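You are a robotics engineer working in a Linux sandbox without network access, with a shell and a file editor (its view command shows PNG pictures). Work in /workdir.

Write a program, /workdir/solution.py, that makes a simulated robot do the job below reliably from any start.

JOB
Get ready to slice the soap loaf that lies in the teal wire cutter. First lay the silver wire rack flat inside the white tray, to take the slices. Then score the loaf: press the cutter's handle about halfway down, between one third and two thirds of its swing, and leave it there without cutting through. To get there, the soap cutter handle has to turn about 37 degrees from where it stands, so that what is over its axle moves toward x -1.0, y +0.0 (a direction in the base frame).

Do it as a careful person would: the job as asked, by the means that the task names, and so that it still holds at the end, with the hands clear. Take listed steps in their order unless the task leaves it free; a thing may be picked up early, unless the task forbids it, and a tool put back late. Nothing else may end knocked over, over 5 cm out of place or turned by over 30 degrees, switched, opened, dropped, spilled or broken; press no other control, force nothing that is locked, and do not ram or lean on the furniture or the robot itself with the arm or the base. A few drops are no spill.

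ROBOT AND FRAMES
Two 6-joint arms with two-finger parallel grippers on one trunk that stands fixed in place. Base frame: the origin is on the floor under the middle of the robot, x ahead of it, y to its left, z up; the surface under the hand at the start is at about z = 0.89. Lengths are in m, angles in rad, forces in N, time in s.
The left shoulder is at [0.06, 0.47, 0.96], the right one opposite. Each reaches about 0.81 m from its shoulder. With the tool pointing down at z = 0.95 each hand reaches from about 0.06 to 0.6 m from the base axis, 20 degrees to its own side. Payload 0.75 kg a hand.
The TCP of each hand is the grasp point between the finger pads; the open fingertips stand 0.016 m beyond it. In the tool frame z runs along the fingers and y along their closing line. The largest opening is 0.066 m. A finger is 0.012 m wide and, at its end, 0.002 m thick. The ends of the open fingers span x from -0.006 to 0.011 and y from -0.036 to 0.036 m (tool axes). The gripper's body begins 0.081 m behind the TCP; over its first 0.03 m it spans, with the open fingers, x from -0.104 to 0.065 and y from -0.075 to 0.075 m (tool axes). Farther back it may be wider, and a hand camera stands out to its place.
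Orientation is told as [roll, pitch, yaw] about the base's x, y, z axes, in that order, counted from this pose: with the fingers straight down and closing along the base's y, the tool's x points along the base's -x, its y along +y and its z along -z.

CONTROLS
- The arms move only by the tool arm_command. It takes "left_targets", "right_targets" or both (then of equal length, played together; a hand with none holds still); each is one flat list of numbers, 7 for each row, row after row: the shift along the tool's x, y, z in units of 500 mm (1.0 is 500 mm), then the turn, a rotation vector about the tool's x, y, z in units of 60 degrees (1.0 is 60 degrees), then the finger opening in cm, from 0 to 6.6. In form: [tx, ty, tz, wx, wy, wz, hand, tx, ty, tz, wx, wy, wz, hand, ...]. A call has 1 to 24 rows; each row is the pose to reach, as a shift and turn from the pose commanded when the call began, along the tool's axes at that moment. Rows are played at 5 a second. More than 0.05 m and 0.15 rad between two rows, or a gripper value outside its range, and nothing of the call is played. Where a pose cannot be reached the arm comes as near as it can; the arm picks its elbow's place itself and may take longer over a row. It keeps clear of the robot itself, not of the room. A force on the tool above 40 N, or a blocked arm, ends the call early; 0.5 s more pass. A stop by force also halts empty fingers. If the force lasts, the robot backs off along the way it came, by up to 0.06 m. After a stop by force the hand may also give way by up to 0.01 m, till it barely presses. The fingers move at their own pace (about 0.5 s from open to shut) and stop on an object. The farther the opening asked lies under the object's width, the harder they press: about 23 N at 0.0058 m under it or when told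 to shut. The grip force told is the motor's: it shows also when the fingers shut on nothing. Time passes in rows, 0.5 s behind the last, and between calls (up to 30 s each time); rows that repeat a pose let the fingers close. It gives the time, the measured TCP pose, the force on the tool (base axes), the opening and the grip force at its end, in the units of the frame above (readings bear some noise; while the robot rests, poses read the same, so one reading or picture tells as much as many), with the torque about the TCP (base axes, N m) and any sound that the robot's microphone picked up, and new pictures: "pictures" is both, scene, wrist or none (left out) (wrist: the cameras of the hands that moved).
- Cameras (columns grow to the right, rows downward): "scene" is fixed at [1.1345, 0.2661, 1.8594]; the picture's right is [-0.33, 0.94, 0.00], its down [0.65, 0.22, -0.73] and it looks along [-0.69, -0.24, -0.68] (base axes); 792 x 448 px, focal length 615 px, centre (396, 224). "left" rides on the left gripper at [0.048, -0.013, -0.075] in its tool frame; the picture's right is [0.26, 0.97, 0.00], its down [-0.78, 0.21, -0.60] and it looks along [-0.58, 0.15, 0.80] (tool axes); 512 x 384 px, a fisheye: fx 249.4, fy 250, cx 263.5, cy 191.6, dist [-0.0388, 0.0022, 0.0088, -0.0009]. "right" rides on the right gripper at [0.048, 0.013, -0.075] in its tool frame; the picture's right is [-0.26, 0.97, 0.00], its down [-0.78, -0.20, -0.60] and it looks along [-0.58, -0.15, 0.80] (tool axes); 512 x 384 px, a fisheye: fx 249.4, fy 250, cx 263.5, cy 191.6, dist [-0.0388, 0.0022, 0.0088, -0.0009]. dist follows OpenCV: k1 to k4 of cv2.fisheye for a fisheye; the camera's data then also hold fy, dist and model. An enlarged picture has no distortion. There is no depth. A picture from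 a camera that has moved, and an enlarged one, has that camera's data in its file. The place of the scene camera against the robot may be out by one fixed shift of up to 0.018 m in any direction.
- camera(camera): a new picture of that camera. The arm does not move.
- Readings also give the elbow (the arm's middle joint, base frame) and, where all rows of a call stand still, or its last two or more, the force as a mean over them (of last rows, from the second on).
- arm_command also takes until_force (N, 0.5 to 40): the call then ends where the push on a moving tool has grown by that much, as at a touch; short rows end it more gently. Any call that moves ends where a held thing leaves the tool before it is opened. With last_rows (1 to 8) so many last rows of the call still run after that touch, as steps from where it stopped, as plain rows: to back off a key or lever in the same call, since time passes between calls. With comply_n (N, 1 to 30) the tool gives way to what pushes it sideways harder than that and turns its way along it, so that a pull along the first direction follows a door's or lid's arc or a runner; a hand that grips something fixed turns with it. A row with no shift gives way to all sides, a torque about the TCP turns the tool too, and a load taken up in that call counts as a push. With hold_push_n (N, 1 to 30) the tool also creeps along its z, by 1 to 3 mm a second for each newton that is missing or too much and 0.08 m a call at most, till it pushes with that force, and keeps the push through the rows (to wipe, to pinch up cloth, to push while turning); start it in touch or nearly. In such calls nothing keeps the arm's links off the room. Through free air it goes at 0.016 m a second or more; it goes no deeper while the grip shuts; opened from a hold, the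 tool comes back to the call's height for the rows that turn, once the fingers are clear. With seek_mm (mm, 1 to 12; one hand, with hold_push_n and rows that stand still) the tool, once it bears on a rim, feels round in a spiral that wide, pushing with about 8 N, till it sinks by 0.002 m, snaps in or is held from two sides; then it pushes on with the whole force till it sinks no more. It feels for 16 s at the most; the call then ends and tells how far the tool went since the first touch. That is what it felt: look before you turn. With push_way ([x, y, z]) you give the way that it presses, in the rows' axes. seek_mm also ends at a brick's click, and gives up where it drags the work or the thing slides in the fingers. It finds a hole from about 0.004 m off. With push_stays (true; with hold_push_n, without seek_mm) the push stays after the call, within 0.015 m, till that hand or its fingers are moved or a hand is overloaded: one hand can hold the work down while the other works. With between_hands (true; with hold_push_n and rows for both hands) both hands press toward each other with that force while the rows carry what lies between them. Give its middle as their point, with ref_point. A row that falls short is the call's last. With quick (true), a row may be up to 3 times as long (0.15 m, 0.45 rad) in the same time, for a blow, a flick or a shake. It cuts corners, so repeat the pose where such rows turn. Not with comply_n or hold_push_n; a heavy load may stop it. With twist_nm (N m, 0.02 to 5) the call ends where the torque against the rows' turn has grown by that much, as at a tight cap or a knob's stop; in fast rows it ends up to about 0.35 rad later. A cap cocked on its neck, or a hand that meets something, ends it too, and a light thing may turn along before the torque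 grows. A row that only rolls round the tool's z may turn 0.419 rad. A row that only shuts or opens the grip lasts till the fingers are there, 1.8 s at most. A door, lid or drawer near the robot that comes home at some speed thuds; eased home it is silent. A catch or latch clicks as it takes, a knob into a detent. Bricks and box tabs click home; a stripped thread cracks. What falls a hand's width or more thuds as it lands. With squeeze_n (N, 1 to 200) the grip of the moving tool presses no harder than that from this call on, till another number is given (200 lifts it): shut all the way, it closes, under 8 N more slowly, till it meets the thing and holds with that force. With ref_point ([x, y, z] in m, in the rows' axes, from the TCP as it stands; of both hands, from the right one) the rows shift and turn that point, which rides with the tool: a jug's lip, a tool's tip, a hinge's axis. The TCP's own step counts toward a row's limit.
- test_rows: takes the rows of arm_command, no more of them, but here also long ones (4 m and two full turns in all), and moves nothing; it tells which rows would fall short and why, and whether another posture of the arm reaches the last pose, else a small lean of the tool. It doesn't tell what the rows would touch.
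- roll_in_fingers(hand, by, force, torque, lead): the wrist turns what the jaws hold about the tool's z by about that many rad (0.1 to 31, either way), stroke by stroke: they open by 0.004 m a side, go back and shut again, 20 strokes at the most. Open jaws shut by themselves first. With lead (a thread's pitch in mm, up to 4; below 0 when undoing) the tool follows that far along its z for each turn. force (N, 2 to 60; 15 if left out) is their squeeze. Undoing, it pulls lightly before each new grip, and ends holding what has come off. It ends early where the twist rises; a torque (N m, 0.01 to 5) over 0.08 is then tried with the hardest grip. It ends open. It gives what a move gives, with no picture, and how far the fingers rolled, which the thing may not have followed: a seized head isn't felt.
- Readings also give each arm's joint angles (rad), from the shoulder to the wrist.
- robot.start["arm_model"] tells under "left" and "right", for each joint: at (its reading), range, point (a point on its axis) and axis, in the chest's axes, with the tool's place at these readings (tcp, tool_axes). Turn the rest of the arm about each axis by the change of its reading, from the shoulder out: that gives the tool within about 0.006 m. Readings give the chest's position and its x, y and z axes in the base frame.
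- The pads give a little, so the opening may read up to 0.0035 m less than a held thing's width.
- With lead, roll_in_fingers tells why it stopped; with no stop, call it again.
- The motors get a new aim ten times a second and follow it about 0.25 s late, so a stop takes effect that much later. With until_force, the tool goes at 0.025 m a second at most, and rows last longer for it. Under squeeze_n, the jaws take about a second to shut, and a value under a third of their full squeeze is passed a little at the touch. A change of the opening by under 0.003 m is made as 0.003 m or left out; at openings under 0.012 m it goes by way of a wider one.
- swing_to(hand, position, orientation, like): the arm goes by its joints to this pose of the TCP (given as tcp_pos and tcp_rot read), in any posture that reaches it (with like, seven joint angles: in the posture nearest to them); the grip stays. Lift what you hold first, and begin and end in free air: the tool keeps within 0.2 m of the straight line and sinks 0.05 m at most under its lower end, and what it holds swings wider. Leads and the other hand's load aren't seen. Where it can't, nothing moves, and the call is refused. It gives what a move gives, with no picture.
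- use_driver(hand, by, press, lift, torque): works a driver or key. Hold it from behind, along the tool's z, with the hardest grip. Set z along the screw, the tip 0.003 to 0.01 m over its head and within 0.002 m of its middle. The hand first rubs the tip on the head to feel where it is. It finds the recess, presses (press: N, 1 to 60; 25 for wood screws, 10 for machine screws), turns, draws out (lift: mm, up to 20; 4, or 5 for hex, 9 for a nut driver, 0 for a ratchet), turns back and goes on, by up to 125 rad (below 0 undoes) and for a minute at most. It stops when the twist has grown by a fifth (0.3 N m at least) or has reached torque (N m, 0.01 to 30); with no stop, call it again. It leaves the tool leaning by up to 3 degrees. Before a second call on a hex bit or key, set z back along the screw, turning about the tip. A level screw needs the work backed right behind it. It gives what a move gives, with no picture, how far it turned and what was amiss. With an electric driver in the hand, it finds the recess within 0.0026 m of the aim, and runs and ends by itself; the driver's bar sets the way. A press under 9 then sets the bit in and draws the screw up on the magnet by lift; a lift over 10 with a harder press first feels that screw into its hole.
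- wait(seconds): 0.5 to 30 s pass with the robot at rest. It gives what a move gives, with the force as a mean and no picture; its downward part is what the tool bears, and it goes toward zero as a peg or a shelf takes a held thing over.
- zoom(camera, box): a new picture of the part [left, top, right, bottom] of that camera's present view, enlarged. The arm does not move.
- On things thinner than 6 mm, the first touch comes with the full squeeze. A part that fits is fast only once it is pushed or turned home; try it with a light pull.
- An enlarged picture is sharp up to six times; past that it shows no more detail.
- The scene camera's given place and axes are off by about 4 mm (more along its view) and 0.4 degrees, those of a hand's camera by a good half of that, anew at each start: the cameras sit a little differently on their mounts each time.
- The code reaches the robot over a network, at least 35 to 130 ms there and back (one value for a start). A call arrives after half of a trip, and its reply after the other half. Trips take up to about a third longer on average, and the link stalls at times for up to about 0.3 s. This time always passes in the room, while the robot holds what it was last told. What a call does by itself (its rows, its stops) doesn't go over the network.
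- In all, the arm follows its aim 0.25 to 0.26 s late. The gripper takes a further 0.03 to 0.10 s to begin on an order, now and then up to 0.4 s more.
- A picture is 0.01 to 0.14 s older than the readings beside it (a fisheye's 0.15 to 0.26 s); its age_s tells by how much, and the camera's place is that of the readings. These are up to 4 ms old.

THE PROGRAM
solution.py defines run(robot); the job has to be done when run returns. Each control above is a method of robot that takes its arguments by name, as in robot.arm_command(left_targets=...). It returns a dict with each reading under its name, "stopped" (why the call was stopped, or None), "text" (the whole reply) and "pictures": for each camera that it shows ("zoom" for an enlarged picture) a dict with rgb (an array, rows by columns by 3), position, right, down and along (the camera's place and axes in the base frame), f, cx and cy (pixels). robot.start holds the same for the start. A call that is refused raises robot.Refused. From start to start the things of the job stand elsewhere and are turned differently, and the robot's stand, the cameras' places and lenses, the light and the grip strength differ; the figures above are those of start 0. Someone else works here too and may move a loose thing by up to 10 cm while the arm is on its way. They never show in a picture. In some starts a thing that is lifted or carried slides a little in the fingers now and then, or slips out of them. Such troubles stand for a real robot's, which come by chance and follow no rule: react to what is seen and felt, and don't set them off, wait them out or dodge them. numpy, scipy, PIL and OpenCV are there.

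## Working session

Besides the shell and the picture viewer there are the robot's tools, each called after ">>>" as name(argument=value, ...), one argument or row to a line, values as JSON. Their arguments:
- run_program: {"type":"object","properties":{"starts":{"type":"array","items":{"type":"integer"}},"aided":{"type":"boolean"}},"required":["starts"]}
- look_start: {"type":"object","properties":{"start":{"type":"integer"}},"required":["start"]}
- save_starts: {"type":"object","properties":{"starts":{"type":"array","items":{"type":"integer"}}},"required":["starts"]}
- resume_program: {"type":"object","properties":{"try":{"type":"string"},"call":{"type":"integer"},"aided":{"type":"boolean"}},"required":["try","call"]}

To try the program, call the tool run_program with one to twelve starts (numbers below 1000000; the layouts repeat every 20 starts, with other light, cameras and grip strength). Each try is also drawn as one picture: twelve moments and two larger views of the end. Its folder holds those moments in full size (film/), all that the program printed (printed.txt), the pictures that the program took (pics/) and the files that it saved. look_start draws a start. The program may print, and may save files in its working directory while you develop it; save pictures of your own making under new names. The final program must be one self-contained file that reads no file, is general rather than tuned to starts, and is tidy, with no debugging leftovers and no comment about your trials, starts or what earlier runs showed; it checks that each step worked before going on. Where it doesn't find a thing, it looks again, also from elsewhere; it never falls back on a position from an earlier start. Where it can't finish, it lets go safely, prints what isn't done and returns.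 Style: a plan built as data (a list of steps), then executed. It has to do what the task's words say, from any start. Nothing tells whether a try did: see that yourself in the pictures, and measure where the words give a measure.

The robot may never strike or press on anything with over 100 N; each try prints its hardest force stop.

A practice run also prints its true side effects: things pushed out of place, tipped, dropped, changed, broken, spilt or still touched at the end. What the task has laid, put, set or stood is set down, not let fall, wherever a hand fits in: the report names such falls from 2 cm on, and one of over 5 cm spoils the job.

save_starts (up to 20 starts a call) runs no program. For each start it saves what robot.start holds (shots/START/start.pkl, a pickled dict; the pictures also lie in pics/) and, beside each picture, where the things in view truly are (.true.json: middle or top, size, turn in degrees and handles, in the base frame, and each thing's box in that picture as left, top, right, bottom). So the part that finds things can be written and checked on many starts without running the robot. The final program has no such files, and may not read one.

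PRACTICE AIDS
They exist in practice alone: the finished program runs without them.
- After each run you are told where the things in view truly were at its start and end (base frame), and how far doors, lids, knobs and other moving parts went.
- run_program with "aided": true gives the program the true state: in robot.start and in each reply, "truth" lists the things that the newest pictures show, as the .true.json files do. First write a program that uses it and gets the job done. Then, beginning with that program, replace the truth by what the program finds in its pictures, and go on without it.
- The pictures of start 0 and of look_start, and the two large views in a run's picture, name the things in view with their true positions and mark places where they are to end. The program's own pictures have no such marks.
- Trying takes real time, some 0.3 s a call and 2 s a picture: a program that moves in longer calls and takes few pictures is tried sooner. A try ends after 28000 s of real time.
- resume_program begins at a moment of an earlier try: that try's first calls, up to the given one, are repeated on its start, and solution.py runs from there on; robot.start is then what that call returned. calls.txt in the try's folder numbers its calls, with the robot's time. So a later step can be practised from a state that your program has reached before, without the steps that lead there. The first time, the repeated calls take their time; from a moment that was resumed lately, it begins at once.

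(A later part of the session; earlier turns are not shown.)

>>> run_program(
  starts=[0,1,5],
)

```text
start 0: the program ran to its end; ended at 371 s after 182 calls; force stops 0; side effects: none; picture: runs/008_start0/film.png
truly, at the start (base frame, m): wire drying rack middle [0.649, -0.273, 0.901], turned -99.0 degrees; white drying tray top [0.39, -0.25, 0.894], turned 90.0 degrees; soap cutter handle middle [0.636, 0.15, 1.049], turned to 74.0 degrees (shut 0.0, open 74.0); alcohol spray bottle trigger middle [0.38, -0.559, 1.07], turned to -0.0 degrees (shut 0.0, open 20.0); alcohol spray bottle middle [0.38, -0.59, 1.002], turned -90.0 degrees; soap loaf middle [0.442, 0.554, 0.939], turned -166.0 degrees; soap loaf middle [0.471, 0.461, 0.939], turned -166.0 degrees; drying tray middle [0.39, -0.25, 0.901], turned 90.0 degrees; scrap tub middle [0.4, 0.79, 0.93], turned 93.0 degrees; soap loaf middle [0.519, 0.153, 0.954], turned 90.0 degrees
truly, at the end (base frame, m): wire drying rack middle [0.393, -0.245, 0.905], turned -92.0 degrees; white drying tray top [0.39, -0.25, 0.894], turned 90.0 degrees; soap cutter handle middle [0.56, 0.15, 1.048], turned to 38.6 degrees (shut 0.0, open 74.0); alcohol spray bottle trigger middle [0.38, -0.559, 1.07], turned to -0.0 degrees (shut 0.0, open 20.0); eleventh wire peg middle [0.446, 0.298, 1.076], turned to -0.0 degrees (shut 0.0, open 360.0); alcohol spray bottle middle [0.38, -0.59, 1.002], turned -90.0 degrees; tenth wire peg middle [0.446, 0.27, 1.076], turned to -0.0 degrees (shut 0.0, open 360.0); ninth wire peg middle [0.446, 0.241, 1.076], turned to 0.0 degrees (shut 0.0, open 360.0); soap loaf middle [0.442, 0.554, 0.939], turned -166.0 degrees; soap loaf middle [0.471, 0.461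, 0.939], turned -166.0 degrees; eighth wire peg middle [0.446, 0.213, 1.076], turned to -0.0 degrees (shut 0.0, open 360.0); seventh wire peg middle [0.446, 0.184, 1.076], turned to -0.0 degrees (shut 0.0, open 360.0); sixth wire peg middle [0.446, 0.155, 1.076], turned to 0.0 degrees (shut 0.0, open 360.0); drying tray middle [0.39, -0.25, 0.901], turned 90.0 degrees; fifth wire peg middle [0.446, 0.127, 1.076], turned to 0.0 degrees (shut 0.0, open 360.0); fourth wire peg middle [0.446, 0.098, 1.076], turned to -0.0 degrees (shut 0.0, open 360.0)
truly, parts that move: soap cutter handle turns from 0 (shut) to 74 (open) degrees: 74 at the start, 38.4 to 74.5 on the way, 38.6 at the end; alcohol spray bottle trigger turns from 0 (shut) to 20 (open) degrees: -0 at the start, -0 to -0 on the way, -0 at the end; first wire peg turns from 0 (shut) to 360 (open) degrees: 0 at the start, 0 to 0 on the way, 0 at the end; kitchen scale tare button slides from 0 (shut) to 2 (open) mm: -0 at the start, -0 to -0 on the way, -0 at the end; fifth wire peg turns from 0 (shut) to 360 (open) degrees: 0 at the start, 0 to 0 on the way, 0 at the end; tenth wire peg turns from 0 (shut) to 360 (open) degrees: -0 at the start, -0 to -0 on the way, -0 at the end; ninth wire peg turns from 0 (shut) to 360 (open) degrees: 0 at the start, 0 to 0 on the way, 0 at the end; eleventh wire peg turns from 0 (shut) to 360 (open) degrees: -0 at the start, -0 to -0 on the way, -0 at the end
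Trouble: the rack has moved
Trouble: the fingers do not get round the wire
Trouble: the rack has tipped in the fingers
Trouble: the right arm was stopped: it fell short
Trouble: the hand's camera does not see the rack
Done: lay the wire rack flat inside the tray
Done: press the cutter's handle halfway down

start 1: the program ran to its end; ended at 485 s after 232 calls; force stops 0; side effects: wire drying rack was let fall 3 cm into its place; picture: runs/008_start1/film.png
truly, at the start (base frame, m): wire drying rack middle [0.697, -0.253, 0.901], turned -92.0 degrees; white drying tray top [0.39, -0.3, 0.894], turned 90.0 degrees; soap cutter handle middle [0.636, 0.1, 1.049], turned to 74.0 degrees (shut 0.0, open 74.0); alcohol spray bottle trigger middle [0.38, -0.609, 1.07], turned to -0.0 degrees (shut 0.0, open 20.0); soap loaf middle [0.442, 0.504, 0.939], turned -166.0 degrees; alcohol spray bottle middle [0.38, -0.64, 1.002], turned -90.0 degrees; soap loaf middle [0.471, 0.411, 0.939], turned -166.0 degrees; drying tray middle [0.39, -0.3, 0.901], turned 90.0 degrees; scrap tub middle [0.4, 0.74, 0.93], turned 93.0 degrees
truly, at the end (base frame, m): wire drying rack middle [0.695, -0.263, 0.901], turned -107.0 degrees; white drying tray top [0.39, -0.3, 0.894], turned 90.0 degrees; soap cutter handle middle [0.636, 0.1, 1.049], turned to 74.0 degrees (shut 0.0, open 74.0); alcohol spray bottle trigger middle [0.38, -0.609, 1.07], turned to -0.0 degrees (shut 0.0, open 20.0); soap loaf middle [0.442, 0.504, 0.939], turned -166.0 degrees; soap loaf middle [0.471, 0.411, 0.939], turned -166.0 degrees; alcohol spray bottle middle [0.38, -0.64, 1.002], turned -90.0 degrees; drying tray middle [0.39, -0.3, 0.901], turned 90.0 degrees;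 scrap tub middle [0.4, 0.74, 0.93], turned 93.0 degrees
truly, parts that move: soap cutter handle turns from 0 (shut) to 74 (open) degrees: 74 at the start, 74 to 74 on the way, 74 at the end; alcohol spray bottle trigger turns from 0 (shut) to 20 (open) degrees: -0 at the start, -0 to -0 on the way, -0 at the end; first wire peg turns from 0 (shut) to 360 (open) degrees: 0 at the start, 0 to 0 on the way, 0 at the end; kitchen scale tare button slides from 0 (shut) to 2 (open) mm: -0 at the start, -0 to -0 on the way, -0 at the end; second wire peg turns from 0 (shut) to 360 (open) degrees: -0 at the start, -0 to -0 on the way, -0 at the end; third wire peg turns from 0 (shut) to 360 (open) degrees: -0 at the start, -0 to -0 on the way, -0 at the end; fourth wire peg turns from 0 (shut) to 360 (open) degrees: -0 at the start, -0 to -0 on the way, -0 at the end; eleventh wire peg turns from 0 (shut) to 360 (open) degrees: -0 at the start, -0 to -0 on the way, -0 at the end
Trouble: the rack has tipped in the fingers
Trouble: the rack has tipped in the fingers
Trouble: the rack has tipped in the fingers
Trouble: the hand's camera does not see the rack
Trouble: the rack has tipped in the fingers
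Trouble: the rack has tipped in the fingers
Trouble: the hand's camera does not see the rack
Trouble: the rack has tipped in the fingers
Not done: lay the wire rack flat inside the tray; press the cutter's handle halfway down

start 5: the program ran to its end; ended at 373 s after 141 calls; force stops 0; side effects: wire rack is still touched; wire rack doesn't lie flat; picture: runs/008_start5/film.png
truly, at the start (base frame, m): wire drying rack middle [0.706, -0.147, 0.901], turned -53.0 degrees; white drying tray top [0.39, -0.2, 0.894], turned 90.0 degrees; soap cutter handle middle [0.636, 0.2, 1.049], turned to 74.0 degrees (shut 0.0, open 74.0); alcohol spray bottle trigger middle [0.38, -0.509, 1.07], turned to -0.0 degrees (shut 0.0, open 20.0); alcohol spray bottle middle [0.38, -0.54, 1.002], turned -90.0 degrees; soap loaf middle [0.471, 0.511, 0.939], turned -166.0 degrees; eleventh wire peg middle [0.559, 0.348, 1.138], turned to -0.0 degrees (shut 0.0, open 360.0); soap loaf middle [0.442, 0.604, 0.939], turned -166.0 degrees; tenth wire peg middle [0.559, 0.32, 1.138], turned to -0.0 degrees (shut 0.0, open 360.0); ninth wire peg middle [0.559, 0.291, 1.138], turned to 0.0 degrees (shut 0.0, open 360.0); eighth wire peg middle [0.559, 0.263, 1.138], turned to -0.0 degrees (shut 0.0, open 360.0); seventh wire peg middle [0.559, 0.234, 1.138], turned to -0.0 degrees (shut 0.0, open 360.0); sixth wire peg middle [0.559, 0.205, 1.138], turned to 0.0 degrees (shut 0.0, open 360.0); drying tray middle [0.39, -0.2, 0.901], turned 90.0 degrees; fifth wire peg middle [0.559, 0.177, 1.138], turned to 0.0 degrees (shut 0.0, open 360.0); soap loaf middle [0.519, 0.203, 0.954], turned 90.0 degrees
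truly, at the end (base frame, m): wire drying rack middle [0.282, -0.469, 1.179], turned 1.0 degrees; white drying tray top [0.39, -0.2, 0.894], turned 90.0 degrees; soap cutter handle middle [0.636, 0.2, 1.049], turned to 74.0 degrees (shut 0.0, open 74.0); alcohol spray bottle trigger middle [0.38, -0.509, 1.07], turned to -0.0 degrees (shut 0.0, open 20.0); alcohol spray bottle middle [0.38, -0.54, 1.002], turned -90.0 degrees; soap loaf middle [0.471, 0.511, 0.939], turned -166.0 degrees; eleventh wire peg middle [0.559, 0.348, 1.138], turned to -0.0 degrees (shut 0.0, open 360.0); soap loaf middle [0.442, 0.604, 0.939], turned -166.0 degrees; tenth wire peg middle [0.559, 0.32, 1.138], turned to -0.0 degrees (shut 0.0, open 360.0); ninth wire peg middle [0.559, 0.291, 1.138], turned to 0.0 degrees (shut 0.0, open 360.0); eighth wire peg middle [0.559, 0.263, 1.138], turned to -0.0 degrees (shut 0.0, open 360.0); seventh wire peg middle [0.559, 0.234, 1.138], turned to -0.0 degrees (shut 0.0, open 360.0); sixth wire peg middle [0.559, 0.205, 1.138], turned to 0.0 degrees (shut 0.0, open 360.0); fifth wire peg middle [0.559, 0.177, 1.138], turned to 0.0 degrees (shut 0.0, open 360.0); soap loaf middle [0.519, 0.203, 0.954], turned 90.0 degrees; fourth wire peg middle [0.559, 0.148, 1.138], turned to -0.0 degrees (shut 0.0, open 360.0)
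truly, parts that move: soap cutter handle turns from 0 (shut) to 74 (open) degrees: 74 at the start, 74 to 74 on the way, 74 at the end; alcohol spray bottle trigger turns from 0 (shut) to 20 (open) degrees: -0 at the start, -0 to -0 on the way, -0 at the end; eleventh wire peg turns from 0 (shut) to 360 (open) degrees: -0 at the start, -0 to -0 on the way, -0 at the end; tenth wire peg turns from 0 (shut) to 360 (open) degrees: -0 at the start, -0 to -0 on the way, -0 at the end; ninth wire peg turns from 0 (shut) to 360 (open) degrees: 0 at the start, 0 to 0 on the way, 0 at the end; eighth wire peg turns from 0 (shut) to 360 (open) degrees: -0 at the start, -0 to -0 on the way, -0 at the end; seventh wire peg turns from 0 (shut) to 360 (open) degrees: -0 at the start, -0 to -0 on the way, -0 at the end; sixth wire peg turns from 0 (shut) to 360 (open) degrees: 0 at the start, 0 to 0 on the way, 0 at the end
Trouble: the rack has moved
Trouble: the right arm was stopped: stopped in row 5 (right hand): the held thing left the tool; the commanded pose is now the measured one
Trouble: the rack is not to be seen
Trouble: the rack is not to be seen
Trouble: the rack is not to be seen
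Trouble: the rack is not to be seen
Trouble: the rack is not to be seen
Trouble: the rack is not to be seen
Not done: lay the wire rack flat inside the tray; press the cutter's handle halfway down
```

```bash
cd /workdir && cut -c1-210 runs/008_start1/log.txt | head -90
```

```text
cutter [0.6077 0.0901 0.9297 rpy [-0.  0. -0.]] 73.4 (0.77, 0.93)
tray [0.3954 -0.3073 0.9110 rpy [ 0.   0.  90.2]] [0.4043 -0.3082 0.9110 rpy [ 0.   0.  90.3]] ([3.2, 9.8, 14.8, 14.7], 1.0)
rack in scene [0.7050 -0.2589 0.9101 rpy [  0.9  -2.2 -90.8]] (113.6, 118, 19.8) beyond rim 0.243
== reach_over_rack
plan (True, -1, 0, -12, 30, 1, 0.033, 0.104) [0.4043 -0.3082 0.9145 rpy [ 0.   0.  90.3]]
  r t=9.4 aim [ 0.512 -0.294  1.057] off [-3. -3. -3.] [-0.  0. -0.] d=0.463 F=[-12.  -4.  -4.] w=0.0661 
  r t=11.8 aim [ 0.674 -0.274  1.022] off [-1. -0. -1.] [-0.  0. -0.] d=0.586 F=[-28.  -8.  -8.] w=0.0661 
rack [0.6991 -0.2477 0.9130 rpy [  2.4  -1.9 -91.9]] (86.2, 89, 12.3)
plan (True, -1, 0, -15, 27, 1, 0.035, 0.097) [0.4043 -0.3082 0.9145 rpy [ 0.   0.  90.3]]
  r t=14.7 aim [ 0.677 -0.262  0.995] off [-1. -0.  4.] [-0. -0.  0.] d=0.583 F=[5. 1. 6.] w=0.0661 
rack [0.6981 -0.2478 0.9129 rpy [  2.3  -1.6 -91.8]] (92.5, 96, 15.1)
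plan (True, -1, 0, -15, 27, 1, 0.035, 0.098) [0.4043 -0.3082 0.9145 rpy [ 0.   0.  90.3]]
== enter_rack
  r t=18.2 aim [ 0.678 -0.262  0.951] off [ 0. -1.  3.] [-0.  0. -0.] d=0.571 F=[5. 2. 6.] w=0.014 
rack [0.6963 -0.2441 0.9132 rpy [  2.5  -2.7 -91.9]] (42.0, 43, 3.0)
   miss [ 1.  -3.2 13.2] lean [ 14.  27. -59.]
  r t=21.7 aim [ 0.681 -0.258  0.939] off [-1. -3. -3.] [-1.  1. -0.] d=0.571 F=[-19.  -7.  -0.] w=0.014 
rack [0.6956 -0.2441 0.9133 rpy [  2.   -2.2 -91.7]] (40.5, 42, 5.0)
   miss [3.5 2.7 0.2] lean [ 13.  27. -60.]
  r t=24.8 aim [ 0.683 -0.254  0.941] off [-1. -2. -2.] [-0.  0. -0.] d=0.575 F=[-25.  -8.  -4.] w=0.014 
rack [0.6955 -0.2444 0.9138 rpy [  2.2  -2.2 -91.7]] (43.5, 45, 4.9)
   miss [-1.5  0.5  0. ] lean [ 14.  27. -60.]
  r t=28.4 aim [ 0.695 -0.251  0.921] off [-1. -2. -1.] [-0.  0. -0.] d=0.582 F=[-25.  -8.  -0.] w=0.014 
rack [0.6952 -0.2456 0.9131 rpy [  1.9  -1.4 -91.4]] (37.7, 39, 4.8)
   miss [-2.2 -2.1  0.5] lean [ 13.  27. -60.]
== pinch_rack
  r t=31.4 aim [ 0.695 -0.251  0.921] off [-0. -2. -2.] [-0.  0. -0.] d=0.582 F=[-14.  -6.   1.] w=0.0021 
rack [0.6974 -0.2725 0.9146 rpy [  2.3  -2.3 -92.1]] (24.6, 26, 2.8)
pinched 0.0021 29.1 [-0.0241 -0.0004 0.0025 rpy [ 153.4   15.3 -180. ]] [-24.1  -0.4   2.5]
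== match_frames
tray now [0.4034 -0.3062 0.9110 rpy [ 0.   0.  90.3]] ([9.5, 6.2, 12.4, 12.9], 0.75)
offset [-0.0121 -0.0118  0.0042] [0.7095 -0.2607 0.9104 rpy [  0.   -0.  -92.2]] (100.2, 118, 15.1)
== move_rack
  r t=36.4 aim [ 0.694 -0.249  0.962] off [ 1. -2. -5.] [-0.  1. -0.] d=0.594 F=[-30. -10.  -6.] w=0.0018 
rack [0.6976 -0.2757 0.9521 rpy [ 24.8  -2.7 -92.1]] (24.5, 27, 1.6)
   slid [-4.4  0.1 -1.1] [-22.2  -0.1  -6.1] 0.0018
TROUBLE the rack has tipped in the fingers
  r t=40.4 aim [ 0.694 -0.249  0.928] off [ 1. -2. -8.] [-1.  1. -0.] d=0.585 F=[-23.  -8.  -4.] w=0.0021 stopped in row 6 (right hand): the force on the tool changed by as much as was asked; the commanded pose
  r t=41.5 aim [ 0.696 -0.251  0.901] off [ 0.  0. 21.] [ 0. -0.  0.] d=0.583 F=[-25.  -8.  -5.] w=0.0021 stopped in row 3 (right hand): the force on the tool changed by as much as was asked; the commanded pose
height 0.0012
  r t=43.0 aim [ 0.696 -0.251  0.922] off [ 0. -0.  0.] [0. 0. 0.] d=0.588 F=[2. 0. 1.] w=0.014 
  r t=44.8 aim [ 0.673 -0.261  0.976] off [  2.   3. -16.] [-0.  1.  0.] d=0.578 F=[28. 11.  1.] w=0.014 
  r t=50.3 aim [ 0.392 -0.32   1.154] off [-5. -2.  3.] [ 1. -1. -0.] d=0.533 F=[-12.  -5. -12.] w=0.014 
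  r t=52.5 aim [ 0.301 -0.47   1.193] off [ 0. -3. -2.] [ 0. -1. -0.] d=0.496 F=[11.  2.  8.] w=0.014 
cutter [0.6080 0.0897 0.9301 rpy [ 0.  -0.   0.1]] 73.4 (0.77, 0.93)
tray [0.3995 -0.3085 0.9110 rpy [ 0.   0.  91.5]] [0.4042 -0.3082 0.9110 rpy [ 0.   0.  90.3]] ([3.0, 9.8, 14.8, 14.8], 1.0)
rack in scene [0.7018 -0.2605 0.9098 rpy [  0.8  -1.9 -93.6]] (114.4, 118, 19.7) beyond rim 0.246
== reach_over_rack
plan (True, -1, 0, -12, 24, 1, 0.043, 0.103) [0.3921 -0.3200 0.9187 rpy [ 0.   0.  90.3]]
  r t=62.9 aim [ 0.538 -0.303  1.051] off [-7. -2.  5.] [ 0. -1. -0.] d=0.496 F=[-15.  -4.  -7.] w=0.0661 
  r t=64.9 aim [ 0.654 -0.289  1.028] off [-1. -1.  7.] [ 0. -1. -0.] d=0.586 F=[-26.  -7. -10.] w=0.0661 
rack [0.6966 -0.2493 0.9150 rpy [  1.   -2.  -94.8]] (82.7, 85, 10.8)
plan (True, -1, 0, -15, 27, 1, 0.035, 0.083) [0.3921 -0.3200 0.9187 rpy [ 0.   0.  90.3]]
  r t=68.1 aim [ 0.675 -0.263  0.997] off [-1. -2.  7.] [ 0. -1. -0.] d=0.586 F=[ 4. -0.  4.] w=0.0661 
rack [0.6954 -0.2495 0.9131 rpy [  2.2  -1.3 -94.4]] (93.1, 97, 15.1)
plan (True, -1, 0, -12, 27, 1, 0.038, 0.079) [0.3921 -0.3200 0.9187 rpy [ 0.   0.  90.3]]
== enter_rack
  r t=71.7 aim [ 0.675 -0.26   0.952] off [-1. -1.  0.] [ 0. -0.  0.] d=0.571 F=[13.  4.  5.] w=0.014 
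rack [0.6930 -0.2437 0.9143 rpy [  2.6  -2.9 -94.5]] (40.4, 42, 3.0)
   miss [ 3.  -1.6 11.5] lean [ 12.  27. -60.]
  r t=75.0 aim [ 0.679 -0.256  0.942] off [-3. -3.  5.] [ 0. -0.  0.] d=0.574 F=[-22.  -9.  -2.] w=0.014 
rack [0.6933 -0.2454 0.9144 rpy [  2.1  -2.1 -94.1]] (43.4, 45, 4.8)
   miss [-0.4 -1.   8.4] lean [ 12.  27. -60.]
  r t=78.4 aim [ 0.682 -0.255  0.934] off [-2. -2.  5.] [ 0. -0.  0.] d=0.575 F=[-23.  -8.  -2.] w=0.014 
rack [0.6929 -0.2450 0.9141 rpy [  2.3  -2.1 -94.1]] (42.8, 44, 4.8)
   miss [-0.4 -0.6  0.5] lean [ 12.  27. -60.]
  r t=82.0 aim [ 0.693 -0.251  0.914] off [-2. -1.  7.] [ 0. -0.  0.] d=0.581 F=[-24.  -9.  -2.] w=0.014 
rack [0.6923 -0.2465 0.9137 rpy [  2.2  -1.3 -93.9]] (37.4, 39, 5.8)
   miss [-2.4 -2.2  0.1] lean [ 11.  27. -60.]
== pinch_rack
  r t=85.4 aim [ 0.693 -0.251  0.914] off [-1. -1.  7.] [ 0. -1.  0.] d=0.581 F=[1. 0. 4.] w=0.0021 
rack [0.6943 -0.2700 0.9160 rpy [  3.2  -1.9 -94.3]] (22.4, 23, 1.6)
pinched 0.0021 29.3 [-0.0218 0.0000 0.0040 rpy [153.4  12.9 179.6]] [-21.8   0.    4. ]
== match_frames
tray now [0.4033 -0.3062 0.9110 rpy [ 0.   0.  90.3]] ([9.5, 6.3, 11.4, 12.2], 0.75)
offset [-0.0123 -0.01    0.0056] [0.7066 -0.2600 0.9104 rpy [  0.   -0.  -94.9]] (99.7, 118, 15.6)
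== move_rack
  r t=90.3 aim [ 0.692 -0.249  0.954] off [-0. -2. -1.] [-0. -0. -0.] d=0.589 F=[0. 0. 1.] w=0.0018 
  r t=91.5 aim [ 0.692 -0.249  0.962] off [ 1. -2.  2.] [-0. -0. -0.] d=0.591 F=[-26.  -9.  -7.] w=0.0018 
rack [0.6952 -0.2580 0.9581 rpy [ 26.9  -2.2 -94.9]] (22.9, 23, 1.0)
   slid [10.1 -0.3  2.3] [-22.9  -0.5  -5. ] 0.0018
TROUBLE the rack has tipped in the fingers
  r t=95.4 aim [ 0.692 -0.249  0.928] off [ 1. -1. -0.] [ 0. -0. -0.] d=0.582 F=[17.  5.  4.] w=0.0018 
  r t=97.2 aim [ 0.692 -0.249  0.904] off [ 2. -1. 16.] [ 0. -1. -0.] d=0.577 F=[8. 2. 0.] w=0.0021 stopped in row 6 (right hand): the force on the tool changed by as much as was asked; the commanded pose now l
height -0.0031
  r t=98.8 aim [ 0.694 -0.25   0.92 ] off [-2. -1.  2.] [-0.  1. -0.] d=0.579 F=[-20.  -8.  -3.] w=0.014 
  r t=100.9 aim [ 0.666 -0.259  0.974] off [  1.   0. -14.] [-1.  2. -0.] d=0.566 F=[26.  8.  1.] w=0.014 
  r t=106.3 aim [ 0.392 -0.318  1.154] off [-3. -2.  9.] [ 0. -0. -0.] d=0.532 F=[-13.  -6. -12.] w=0.014 
  r t=108.8 aim [ 0.301 -0.47   1.193] off [1. 3. 5.] [-0.  0.  0.] d=0.496 F=[12.  1.  9.] w=0.014 
cutter [0.6078 0.0900 0.9296 rpy [ 0.  0. -0.]] 73.4 (0.77, 0.93)
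```

View /workdir/runs/008_start1/film.png

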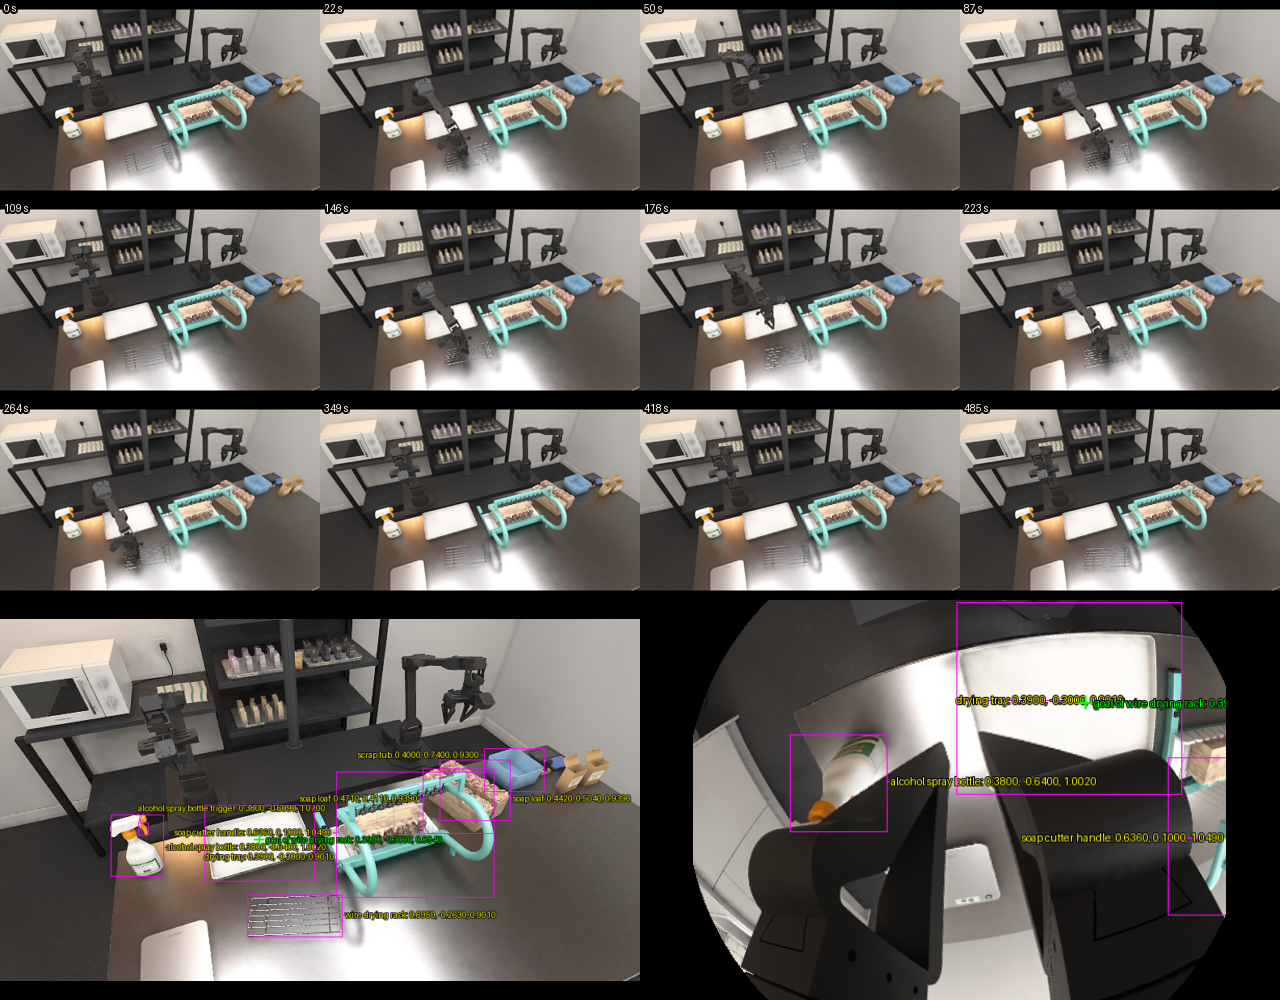

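```bash
cd /workdir && grep -v "^  [rl] t=" runs/008_start0/log.txt | grep -v "^rack \[" | cut -c1-170 | head -130
```

```text
cutter [0.6054 0.1477 0.9231 rpy [-0.  -0.   0.5]] 75.8 (0.51, 0.77)
tray [0.4050 -0.2471 0.9110 rpy [ 0.   0.  90.4]] [0.4070 -0.2443 0.9110 rpy [ 0.  -0.  90.4]] ([9.7, 4.9, 13.5, 14.9], 0.94)
rack in scene [0.6608 -0.2692 0.9103 rpy [  1.9   1.3 -99.2]] (114.7, 118, 19.9) beyond rim 0.214
== reach_over_rack
plan (True, -1, 0, -9, 15, 1, 0.061, 0.146) [0.4070 -0.2443 0.9145 rpy [ 0.   0.  90.4]]
plan (True, -1, 0, -12, 12, 1, 0.059, 0.151) [0.4070 -0.2443 0.9145 rpy [ 0.   0.  90.4]]
plan (True, -1, 0, -9, 12, 1, 0.065, 0.145) [0.4070 -0.2443 0.9145 rpy [ 0.   0.  90.4]]
== enter_rack
TROUBLE the rack has moved
cutter [0.6057 0.1474 0.9234 rpy [-0.1 -0.   0.5]] 75.8 (0.5, 0.75)
tray [0.4050 -0.2467 0.9110 rpy [ 0.   0.  90.3]] [0.4070 -0.2444 0.9110 rpy [ 0.  -0.  90.4]] ([9.5, 6.2, 13.4, 14.9], 0.95)
rack in scene [0.7339 -0.2906 0.9103 rpy [  2.1   1.4 -98.7]] (108.6, 111, 17.6) beyond rim 0.286
== reach_over_rack
plan (True, -1, 0, -12, 33, 1, 0.027, 0.151) [0.4070 -0.2444 0.9145 rpy [ 0.   0.  90.4]]
plan (True, -1, 0, -15, 30, 1, 0.03, 0.155) [0.4070 -0.2444 0.9145 rpy [ 0.   0.  90.4]]
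plan (True, -1, 0, -12, 30, 1, 0.033, 0.15) [0.4070 -0.2444 0.9145 rpy [ 0.   0.  90.4]]
== enter_rack
   miss [ 2.8  3.4 -2.6] lean [ 11.  29. -59.]
   miss [-0.2  0.6  6.7] lean [ 11.  29. -59.]
   miss [-3.9 -2.9  5.5] lean [ 10.  29. -59.]
   miss [-4.  -5.1  3.5] lean [ 10.  30. -58.]
   miss [ 5.   4.6 -9. ] lean [ 11.  29. -58.]
   miss [ 4.3  5.1 -7.9] lean [ 10.  28. -59.]
   miss [-0.5  0.6  0.9] lean [ 10.  29. -59.]
   miss [-3.8 -8.6 11.4] lean [ 11.  29. -58.]
   miss [-3.4 -7.7  8.3] lean [ 12.  31. -57.]
   miss [-14.8  -7.9   7.1] lean [ 11.  31. -57.]
   miss [-3.4 -7.2  8.5] lean [ 13.  32. -54.]
   miss [-4.  -7.3  8.3] lean [ 13.  33. -54.]
TROUBLE the fingers do not get round the wire
cutter [0.6058 0.1474 0.9235 rpy [-0.1 -0.   0.6]] 75.9 (0.52, 0.73)
tray [0.4050 -0.2470 0.9110 rpy [ 0.   0.  90.4]] [0.4070 -0.2444 0.9110 rpy [ 0.  -0.  90.4]] ([9.5, 6.0, 13.3, 14.9], 0.94)
rack in scene [0.7096 -0.3031 0.9103 rpy [   2.3    1.2 -105.8]] (113.0, 116, 19.1) beyond rim 0.275
== reach_over_rack
plan (True, -1, 0, -18, 21, 1, 0.04, 0.161) [0.4070 -0.2444 0.9145 rpy [ 0.   0.  90.4]]
plan (True, -1, 0, -15, 21, 1, 0.045, 0.155) [0.4070 -0.2444 0.9145 rpy [ 0.   0.  90.4]]
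plan (True, -1, 0, -15, 21, 1, 0.045, 0.155) [0.4070 -0.2444 0.9145 rpy [ 0.   0.  90.4]]
== enter_rack
   miss [-2.  -3.2  6.2] lean [ 14.  21. -65.]
   miss [0.1 1.8 0.2] lean [ 14.  20. -65.]
   miss [-0.1 -1.2  3.3] lean [ 14.  20. -65.]
   miss [-0.2 -0.6  0.6] lean [ 14.  21. -65.]
== pinch_rack
pinched 0.002 23.0 [-0.0249 0.0004 0.0002 rpy [159.6  16.6 179.3]] [-24.9   0.4   0.2]
== match_frames
tray now [0.4063 -0.2448 0.9110 rpy [ 0.  -0.  90.4]] ([9.7, 5.6, 13.3, 15.0], 0.94)
offset [-0.0171 -0.0257  0.0087] [0.7120 -0.3029 0.9105 rpy [   0.    0. -105.]] (79.9, 116, 13.8)
== move_rack
   slid [15.7 -0.5  6.8] [-15.7   2.3  -3.8] 0.0017
TROUBLE the rack has tipped in the fingers
height 0.0001
cutter [0.6054 0.1475 0.9229 rpy [-0.  -0.   0.4]] 75.8 (0.52, 0.75)
tray [0.4050 -0.2464 0.9110 rpy [ 0.   0.  90.4]] [0.4070 -0.2444 0.9110 rpy [ 0.  -0.  90.4]] ([9.5, 6.2, 13.4, 14.9], 0.95)
rack in scene [0.7065 -0.3019 0.9103 rpy [   2.4    1.1 -106.3]] (112.7, 116, 18.6) beyond rim 0.273
== reach_over_rack
plan (True, -1, 0, -15, 15, 1, 0.051, 0.156) [0.3898 -0.2701 0.9232 rpy [ 0.   0.  90.4]]
plan (True, -1, 0, -15, 21, 1, 0.045, 0.156) [0.3898 -0.2701 0.9232 rpy [ 0.   0.  90.4]]
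plan (True, -1, 0, -15, 21, 1, 0.045, 0.156) [0.3898 -0.2701 0.9232 rpy [ 0.   0.  90.4]]
== enter_rack
   miss [-5.2 -4.5  8.2] lean [ 14.  21. -64.]
   miss [-0.2  3.  -1.7] lean [ 14.  21. -65.]
   miss [1.5 1.3 0.8] lean [ 14.  21. -65.]
   miss [-1.4 -5.7  9.5] lean [ 15.  22. -63.]
   miss [-2.2 -6.3  8.9] lean [ 15.  23. -62.]
   miss [-1.4 -6.2  9. ] lean [ 16.  23. -61.]
   miss [-2.3 -6.2  8.9] lean [ 16.  24. -60.]
TROUBLE the right arm was stopped: it fell short
cutter [0.6056 0.1476 0.9231 rpy [-0.  -0.   0.3]] 75.8 (0.53, 0.77)
tray [0.4052 -0.2482 0.9110 rpy [ 0.   0.  90.1]] [0.4069 -0.2443 0.9110 rpy [ 0.  -0.  90.4]] ([9.6, 5.8, 13.4, 15.0], 0.94)
rack in scene [0.6867 -0.3042 0.9103 rpy [   2.2    1.1 -108.8]] (114.5, 118, 19.4) beyond rim 0.257
== reach_over_rack
plan (True, -1, 0, -12, 12, -1, 0.064, 0.106) [0.3898 -0.2700 0.9232 rpy [ 0.   0.  90.4]]
plan (True, -1, 0, -12, 18, -1, 0.055, 0.104) [0.3898 -0.2700 0.9232 rpy [ 0.   0.  90.4]]
plan (True, -1, 0, -15, 15, -1, 0.057, 0.11) [0.3898 -0.2700 0.9232 rpy [ 0.   0.  90.4]]
== enter_rack
   miss [ 4.9  9.4 29.4] lean [-15. -16. -68.]
   miss [-1.9  3.5  3. ] lean [-15. -16. -68.]
   miss [-0.2 -0.2 -2.1] lean [-15. -16. -68.]
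   miss [-3.2 -0.8  1.9] lean [-15. -16. -68.]
== pinch_rack
TROUBLE the hand's camera does not see the rack
height -0.0049
cutter [0.6054 0.1476 0.9231 rpy [-0.  -0.   0.4]] 75.8 (0.52, 0.74)
tray [0.4051 -0.2463 0.9110 rpy [ 0.   0.  90.4]] [0.4070 -0.2444 0.9110 rpy [ 0.  -0.  90.4]] ([9.5, 6.2, 13.3, 14.9], 0.95)
rack in scene [0.6840 -0.3043 0.9102 rpy [   2.4    1.2 -109.2]] (114.9, 118, 19.9) beyond rim 0.255
== reach_over_rack
plan (True, -1, 0, -12, 9, 1, 0.061, 0.151) [0.3899 -0.2701 0.9232 rpy [ 0.   0.  90.4]]
plan (True, -1, 0, -12, 15, 1, 0.057, 0.15) [0.3899 -0.2701 0.9232 rpy [ 0.   0.  90.4]]
plan (True, -1, 0, -12, 15, 1, 0.057, 0.151) [0.3899 -0.2701 0.9232 rpy [ 0.   0.  90.4]]
== enter_rack
   miss [-9.1 -8.1 17.7] lean [ 12.  16. -70.]
   miss [  0.5   5.  -10.7] lean [ 11.  15. -71.]
   miss [ 2.3  2.4 -2.9] lean [ 11.  14. -72.]
   miss [-0.4 -1.3  5.1] lean [ 11.  15. -71.]
   miss [-1.3 -4.2  8.2] lean [ 12.  15. -71.]
   miss [-1.6 -2.7  0.9] lean [ 12.  16. -70.]
== pinch_rack
pinched 0.002 22.7 [-0.0116 -0.0002 0.0066 rpy [164.4  12.2 179.9]] [-11.6  -0.2   6.6]
== match_frames
tray now [0.4063 -0.2448 0.9110 rpy [-0.  -0.  90.4]] ([9.7, 5.1, 13.4, 15.0], 0.94)
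offset [-0.0134 -0.0101  0.0046] [0.6875 -0.3063 0.9105 rpy [   0.   -0. -109.]] (82.7, 118, 13.7)
== move_rack
   slid [-13.8  -0.3  -2.4] [-11.7   0.4  -2.2] 0.0017
   slid [-5.1  0.4 -0.8] [-0.5  0.1 -0.5] 0.0017
   slid [-0.8  0.1 -0.8] [-1.2 -0.4 -0.4] 0.0017
   slid [18.6  0.   3.9] [ 0.1 -0.1  0. ] 0.0017
   slid [-18.   -0.1  -3.8] [-0.4  0.2  0.1] 0.0017
tray now [0.4063 -0.2449 0.9110 rpy [-0.  -0.  90.4]] ([9.6, 5.4, 13.4, 10.3], 0.76)
height -0.0032
cutter [0.6054 0.1477 0.9229 rpy [-0.  -0.   0.4]] 75.8 (0.52, 0.76)
tray [0.4050 -0.2464 0.9110 rpy [ 0.   0.  90.4]] [0.4070 -0.2442 0.9110 rpy [ 0.  -0.  90.4]] ([9.7, 5.0, 13.5, 15.0], 0.89)
rack in scene [0.4090 -0.2420 0.9146 rpy [  1.3   1.6 -92.6]] (108.4, 118, 15.5) beyond rim -0.035
cutter [0.6053 0.1475 0.9231 rpy [-0.  -0.   0.4]] 75.9 (0.51, 0.74)
== reach_handle
bar [0.6032 0.2128 1.1693] (0.57, 0.9) miss [ 5.9 -6.3 56.4]
bar [0.5982 0.199  1.1716] (0.71, 0.91) miss [-17.4  -2.6   0.4]
== grip_handle
bar [0.6017 0.1912 1.1731] (0.49, 0.89) miss [-6.3  3.8  4.3]
== press_handle
angle 75.9 0.017
angle 40.1 0.0136
cutter [0.6090 0.1475 0.9235 rpy [ 0.  -0.   0.4]] 37.3 (0.5, 0.82)
```

```bash
cd /workdir && grep -n "" runs/008_start5/log.txt | sed -n '25,125p' | cut -c1-190; ls runs/008_start1/pics | head -40 | tr '\n' ' '
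```

```text
25:  r t=39.1 aim [ 0.5   -0.211  1.058] off [-4.  0. -4.] [-1.  1. -0.] d=0.457 F=[-12.  -7.  -4.] w=0.0659 
26:  r t=41.6 aim [ 0.687 -0.214  1.018] off [-1.  2. -4.] [-0.  1. -0.] d=0.586 F=[-29. -12.  -9.] w=0.0659 
27:rack [0.7730 -0.1931 0.9052 rpy [ -1.7   0.6 -54.1]] (88.7, 93, 12.6)
28:plan (False, -1, -0.055, 6, 39, 1, 0.02, 0.134) [0.6530 -0.2531 0.9052 rpy [ -1.7   0.6 -71.4]]
29:  r t=44.9 aim [ 0.672 -0.198  0.986] off [ 1. -1. -2.] [-0.  0. -0.] d=0.578 F=[-12.  -4.   0.] w=0.0659 
30:rack [0.7731 -0.1925 0.9044 rpy [ -1.6   0.4 -53.8]] (99.6, 103, 15.8)
31:plan (False, -1, -0.055, 6, 39, 1, 0.02, 0.134) [0.6531 -0.2525 0.9044 rpy [ -1.6   0.4 -71.3]]
32:== enter_rack
33:  r t=48.9 aim [ 0.678 -0.194  0.937] off [ 2. -0.  2.] [-0.  0. -0.] d=0.570 F=[5. 2. 6.] w=0.0144 
34:rack [0.7722 -0.1928 0.9068 rpy [ -2.3   0.4 -54.3]] (53.0, 54, 4.9)
35:   miss [5.7 0.6 9.5] lean [ -5.  40. -50.]
36:  r t=52.0 aim [ 0.68  -0.187  0.929] off [ 1. -2. -5.] [-0.  1. -0.] d=0.574 F=[-25. -11.  -2.] w=0.0144 
37:rack [0.7718 -0.1929 0.9078 rpy [ -2.6   0.8 -53.8]] (39.7, 40, 5.0)
38:   miss [-0.   6.4 -1.6] lean [ -5.  39. -50.]
39:  r t=55.0 aim [ 0.684 -0.184  0.934] off [ 1. -2. -3.] [-0.  0. -0.] d=0.579 F=[-29. -13.  -3.] w=0.0144 
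40:rack [0.7724 -0.1926 0.9074 rpy [ -2.3   0.2 -54.5]] (49.1, 50, 5.0)
41:   miss [ 0.5 -0.9  2.2] lean [ -5.  39. -50.]
42:  r t=58.4 aim [ 0.692 -0.179  0.92 ] off [ 0. -3. -3.] [-0.  0. -0.] d=0.585 F=[-29. -13.  -2.] w=0.0144 
43:rack [0.7731 -0.1921 0.9073 rpy [ -2.2   0.5 -54.4]] (47.4, 48, 5.0)
44:   miss [0.2 1.1 1.7] lean [ -5.  39. -50.]
45:== pinch_rack
46:  r t=61.6 aim [ 0.692 -0.179  0.92 ] off [ 0. -1. -2.] [-0.  0.  0.] d=0.585 F=[-28. -12.   0.] w=0.0022 
47:rack [0.7727 -0.1905 0.9073 rpy [ -2.3   0.6 -53.5]] (39.5, 40, 4.6)
48:pinched 0.0022 32.9 [-0.0471 0.0424 0.0511 rpy [ 140.8   -6.3 -180. ]] [ 3.7 -0.2 10.4]
49:== match_frames
50:tray now [0.3927 -0.2107 0.9110 rpy [ 0.  -0.  90.9]] ([9.4, 8.1, 13.3, 12.8], 0.97)
51:offset [-0.003  -0.0021 -0.0032] [0.7757 -0.1884 0.9105 rpy [  0.   -0.  -52.2]] (99.4, 118, 14.8)
52:== move_rack
53:  r t=66.2 aim [ 0.692 -0.185  0.927] off [-2.  2. -9.] [-1.  1.  0.] d=0.586 F=[-20.  -8.  -3.] w=0.0022 
54:  r t=67.4 aim [ 0.692 -0.185  0.934] off [ -1.   0. -11.] [-1.  1.  0.] d=0.588 F=[-24. -10.  -4.] w=0.0022 
55:  r t=69.4 aim [ 0.634 -0.203  0.936] off [  4.  -1. -18.] [-1.  1. -0.] d=0.531 F=[23. 12.  1.] w=0.0022 
56:  r t=70.6 aim [ 0.634 -0.203  0.943] off [  1.  -2. -25.] [-2.  2. -0.] d=0.532 F=[-2. -2. -8.] w=0.0022 
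57:  r t=71.7 aim [ 0.634 -0.203  0.95 ] off [  1.  -2. -29.] [-2.  3. -0.] d=0.534 F=[ -2.  -2. -10.] w=0.0022 
58:  r t=73.7 aim [ 0.578 -0.222  0.954] off [  1.  -2. -21.] [-1.  2. -0.] d=0.484 F=[18.  9. -3.] w=0.0022 
59:  r t=75.6 aim [ 0.578 -0.222  0.927] off [ 2. -1. -1.] [-0.  0. -0.] d=0.477 F=[6. 2. 4.] w=0.0022 
60:  r t=77.4 aim [ 0.578 -0.222  0.9  ] off [ 3. -1. 19.] [-0. -0. -0.] d=0.470 F=[-5. -3. -3.] w=0.0022 stopped in row 6 (right hand): the force on the tool changed by as much as was asked
61:height 0.0004
62:  r t=79.6 aim [ 0.582 -0.223  0.918] off [ 1. -1.  1.] [-0. -0. -0.] d=0.476 F=[6. 3. 3.] w=0.0141 
63:  r t=81.4 aim [ 0.552 -0.228  0.969] off [  0.  -1. -11.] [-1.  2. -0.] d=0.464 F=[17.  9. -3.] w=0.0141 
64:  r t=86.8 aim [ 0.345 -0.341  1.177] off [2. 3. 3.] [-1.  1. -0.] d=0.522 F=[14.  7. 12.] w=0.0141 
65:  r t=88.5 aim [ 0.3   -0.471  1.193] off [3. 0. 4.] [ 0.  1. -0.] d=0.496 F=[12.  1.  9.] w=0.0141 
66:cutter [0.6013 0.1941 0.9313 rpy [-0.1  0.   0.4]] 73.9 (0.64, 0.96)
67:tray [0.3922 -0.2121 0.9110 rpy [ 0.   0.  90.6]] [0.3929 -0.2099 0.9110 rpy [ 0.  -0.  91.2]] ([9.2, 7.3, 14.0, 11.8], 0.98)
68:rack in scene [0.6593 -0.2587 0.9105 rpy [ -0.2  -0.4 -69.6]] (98.9, 118, 16.5) beyond rim 0.243
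69:== reach_over_rack
70:plan (True, -1, 0, 0, 21, 1, 0.058, 0.141) [0.3899 -0.2120 0.9113 rpy [ 0.   0.  91.2]]
71:  r t=98.9 aim [ 0.496 -0.24   1.055] off [-5. -1.  7.] [-1.  1.  0.] d=0.508 F=[-15.  -7.  -7.] w=0.0659 
72:  r t=101.1 aim [ 0.628 -0.275  1.024] off [-1.  1.  7.] [-0.  1.  0.] d=0.586 F=[-30.  -9. -11.] w=0.0659 
73:rack [0.6526 -0.2581 0.9108 rpy [ -2.8  -0.3 -71.6]] (85.7, 88, 10.5)
74:plan (True, -1, 0, 0, 24, 1, 0.052, 0.141) [0.3899 -0.2120 0.9113 rpy [ 0.   0.  91.2]]
75:  r t=104.0 aim [ 0.638 -0.267  0.997] off [-1. -3.  9.] [ 0.  1. -0.] d=0.585 F=[6. 1. 8.] w=0.0659 
76:rack [0.6527 -0.2572 0.9093 rpy [ -2.1  -0.8 -71.7]] (82.5, 86, 10.5)
77:plan (True, -1, 0, 0, 21, 1, 0.058, 0.14) [0.3899 -0.2120 0.9113 rpy [ 0.   0.  91.2]]
78:== enter_rack
79:  r t=107.5 aim [ 0.641 -0.265  0.951] off [-2. -3. 11.] [-0.  0. -0.] d=0.580 F=[4. 1. 6.] w=0.0144 
80:rack [0.6537 -0.2554 0.9103 rpy [ -2.3  -1.7 -71.7]] (40.8, 44, 3.8)
81:   miss [ 7.   2.6 22.4] lean [  1.  21. -69.]
82:  r t=111.0 aim [ 0.648 -0.255  0.931] off [-3. -3.  4.] [-0.  1. -0.] d=0.584 F=[-28. -12.  -4.] w=0.0144 
83:rack [0.6592 -0.2694 0.9097 rpy [ -1.7  -0.1 -71.6]] (43.1, 49, 3.1)
84:   miss [-15.1   4.2  -1.6] lean [ -1.  20. -70.]
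85:  r t=114.3 aim [ 0.656 -0.268  0.934] off [-4.  1.  4.] [-0.  1.  0.] d=0.588 F=[-28.  -9.  -4.] w=0.0144 
86:rack [0.6585 -0.2664 0.9103 rpy [ -1.6  -0.5 -71.5]] (39.9, 46, 2.6)
87:   miss [-1.1 -0.2  0.1] lean [ -0.  20. -70.]
88:  r t=117.8 aim [ 0.663 -0.268  0.914] off [-4.  0.  5.] [-0.  1.  0.] d=0.589 F=[-28.  -8.  -2.] w=0.0144 
89:rack [0.6575 -0.2611 0.9103 rpy [ -1.7  -1.1 -71.5]] (40.0, 42, 4.6)
90:   miss [6.  0.7 0.9] lean [  0.  20. -70.]
91:== pinch_rack
92:  r t=120.8 aim [ 0.663 -0.268  0.914] off [-4.  0.  4.] [-0.  1. -0.] d=0.589 F=[-29.  -9.  -0.] w=0.0019 
93:rack [0.6641 -0.2795 0.9105 rpy [ -1.9  -0.9 -71.4]] (24.8, 25, 1.0)
94:pinched 0.0019 33.2 [-0.0095 -0.0005 0.0093 rpy [159.9   0.2 179.7]] [-9.5 -0.5  9.3]
95:== match_frames
96:tray now [0.3929 -0.2107 0.9110 rpy [ 0.  -0.  91.1]] ([9.5, 8.1, 13.4, 12.2], 0.97)
97:offset [ 0.0043 -0.0221 -0.    ] [0.6598 -0.2574 0.9105 rpy [ -0.   -0.  -69.8]] (92.0, 118, 15.8)
98:== move_rack
99:  r t=125.6 aim [ 0.659 -0.271  0.953] off [-3.  1. -3.] [-0.  1. -0.] d=0.597 F=[11.  4.  4.] w=0.0 stopped in row 5 (right hand): the held thing left the tool; the commanded pose is now
100:TROUBLE the right arm was stopped: stopped in row 5 (right hand): the held thing left the tool; the commanded pose is now the measured one
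101:  r t=127.3 aim [ 0.655 -0.27   0.926] off [-1. -0. -7.] [-0.  0.  0.] d=0.592 F=[26. 10.  5.] w=0.0 
102:  r t=129.3 aim [ 0.655 -0.27   0.906] off [2. 1. 6.] [ 0. -1.  0.] d=0.587 F=[-4. -1.  0.] w=0.0 stopped in row 7 (right hand): the force on the tool changed by as much as was asked; th
103:height -0.0074
104:  r t=135.4 aim [ 0.658 -0.269  0.912] off [-0. -1.  1.] [-0.  0. -0.] d=0.588 F=[-13.  -5.  -3.] w=0.0 
105:  r t=137.4 aim [ 0.643 -0.274  0.971] off [ -2.  -1. -23.] [-1.  2. -0.] d=0.590 F=[ 2.  0. -9.] w=0.0 
106:  r t=142.8 aim [ 0.365 -0.312  1.171] off [ 1.  1. -4.] [-1.  1. -0.] d=0.536 F=[16.  9. 13.] w=0.0 
107:  r t=144.8 aim [ 0.3   -0.471  1.193] off [-0. -1.  2.] [ 0. -0. -0.] d=0.496 F=[12.  1.  9.] w=0.0 
108:cutter [0.6014 0.1938 0.9307 rpy [-0.1 -0.   0.4]] 73.9 (0.68, 0.96)
109:tray [0.3922 -0.2121 0.9110 rpy [ 0.   0.  90.5]] [0.3929 -0.2099 0.9110 rpy [ 0.  -0.  91.2]] ([9.2, 7.1, 14.0, 11.8], 0.98)
110:  r t=159.0 aim [ 0.4   -0.321  1.193] off [-4. -3.  7.] [-0. -1. -0.] d=0.572 F=[-13.  -6. -14.] w=0.0 
111:  r t=166.6 aim [ 0.3   -0.271  1.193] off [-0.  0. -3.] [-1. -0. -0.] d=0.535 F=[6. 4. 1.] w=0.0 
112:  r t=174.7 aim [ 0.35  -0.181  1.193] off [-5. -1.  3.] [-0. -1. -0.] d=0.597 F=[-3. -4. -3.] w=0.0 
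113:  r t=183.8 aim [ 0.3   -0.471  1.193] off [-1. -0.  3.] [ 0. -0. -0.] d=0.496 F=[10.  1.  5.] w=0.0 
114:TROUBLE the rack is not to be seen
115:cutter [0.6012 0.1938 0.9308 rpy [-0.1 -0.   0.4]] 73.9 (0.67, 0.95)
116:tray [0.3922 -0.2121 0.9110 rpy [ 0.   0.  90.6]] [0.3929 -0.2099 0.9110 rpy [ 0.  -0.  91.2]] ([9.2, 7.2, 14.0, 11.8], 0.98)
117:  r t=199.0 aim [ 0.4   -0.321  1.193] off [-5.  1.  5.] [ 0. -1.  0.] d=0.572 F=[-8. -3. -7.] w=0.0 
118:  r t=206.2 aim [ 0.3   -0.271  1.193] off [-2.  1. -1.] [-1. -0.  0.] d=0.535 F=[8. 6. 6.] w=0.0 
119:  r t=212.4 aim [ 0.35  -0.181  1.193] off [-8. -6.  6.] [ 0. -1. -0.] d=0.597 F=[-15. -17. -22.] w=0.0  right hand out of reach, approached as far as the arm can: row 4 (row 4: joint 5 
120:  r t=221.1 aim [ 0.3   -0.471  1.193] off [-2. -5. -1.] [ 1. -0. -0.] d=0.496 F=[12. -1.  9.] w=0.0 
121:TROUBLE the rack is not to be seen
122:cutter [0.6013 0.1935 0.9307 rpy [-0.1  0.   0.5]] 73.9 (0.67, 0.95)
123:tray [0.3922 -0.2121 0.9110 rpy [ 0.   0.  90.6]] [0.3929 -0.2099 0.9110 rpy [ 0.  -0.  91.2]] ([9.2, 7.2, 14.0, 11.8], 0.98)
124:  r t=235.1 aim [ 0.4   -0.321  1.193] off [-7. -7.  4.] [ 0. -1. -0.] d=0.572 F=[-12.  -6. -14.] w=0.0 
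125:  r t=242.1 aim [ 0.3   -0.271  1.193] off [-3. -3. -3.] [-1. -0. -0.] d=0.535 F=[ 5.  2. -0.] w=0.0 
000_left.json 000_left.png 000_right.json 000_right.png 000_scene.json 000_scene.png 001_scene.json 001_scene.png 002_zoom.json 002_zoom.png 006_right.json 006_right.png 009_right.json 009_right.png 011_right.json 011_right.png 014_right.json 014_right.png 016_right.json 016_right.png 019_right.json 019_right.png 021_right.json 021_right.png 022_zoom.json 022_zoom.png 023_zoom.json 023_zoom.png 026_right.json 026_right.png 035_scene.json 035_scene.png 036_zoom.json 036_zoom.png 040_right.json 040_right.png 043_right.json 043_right.png 045_right.json 045_right.png 
```

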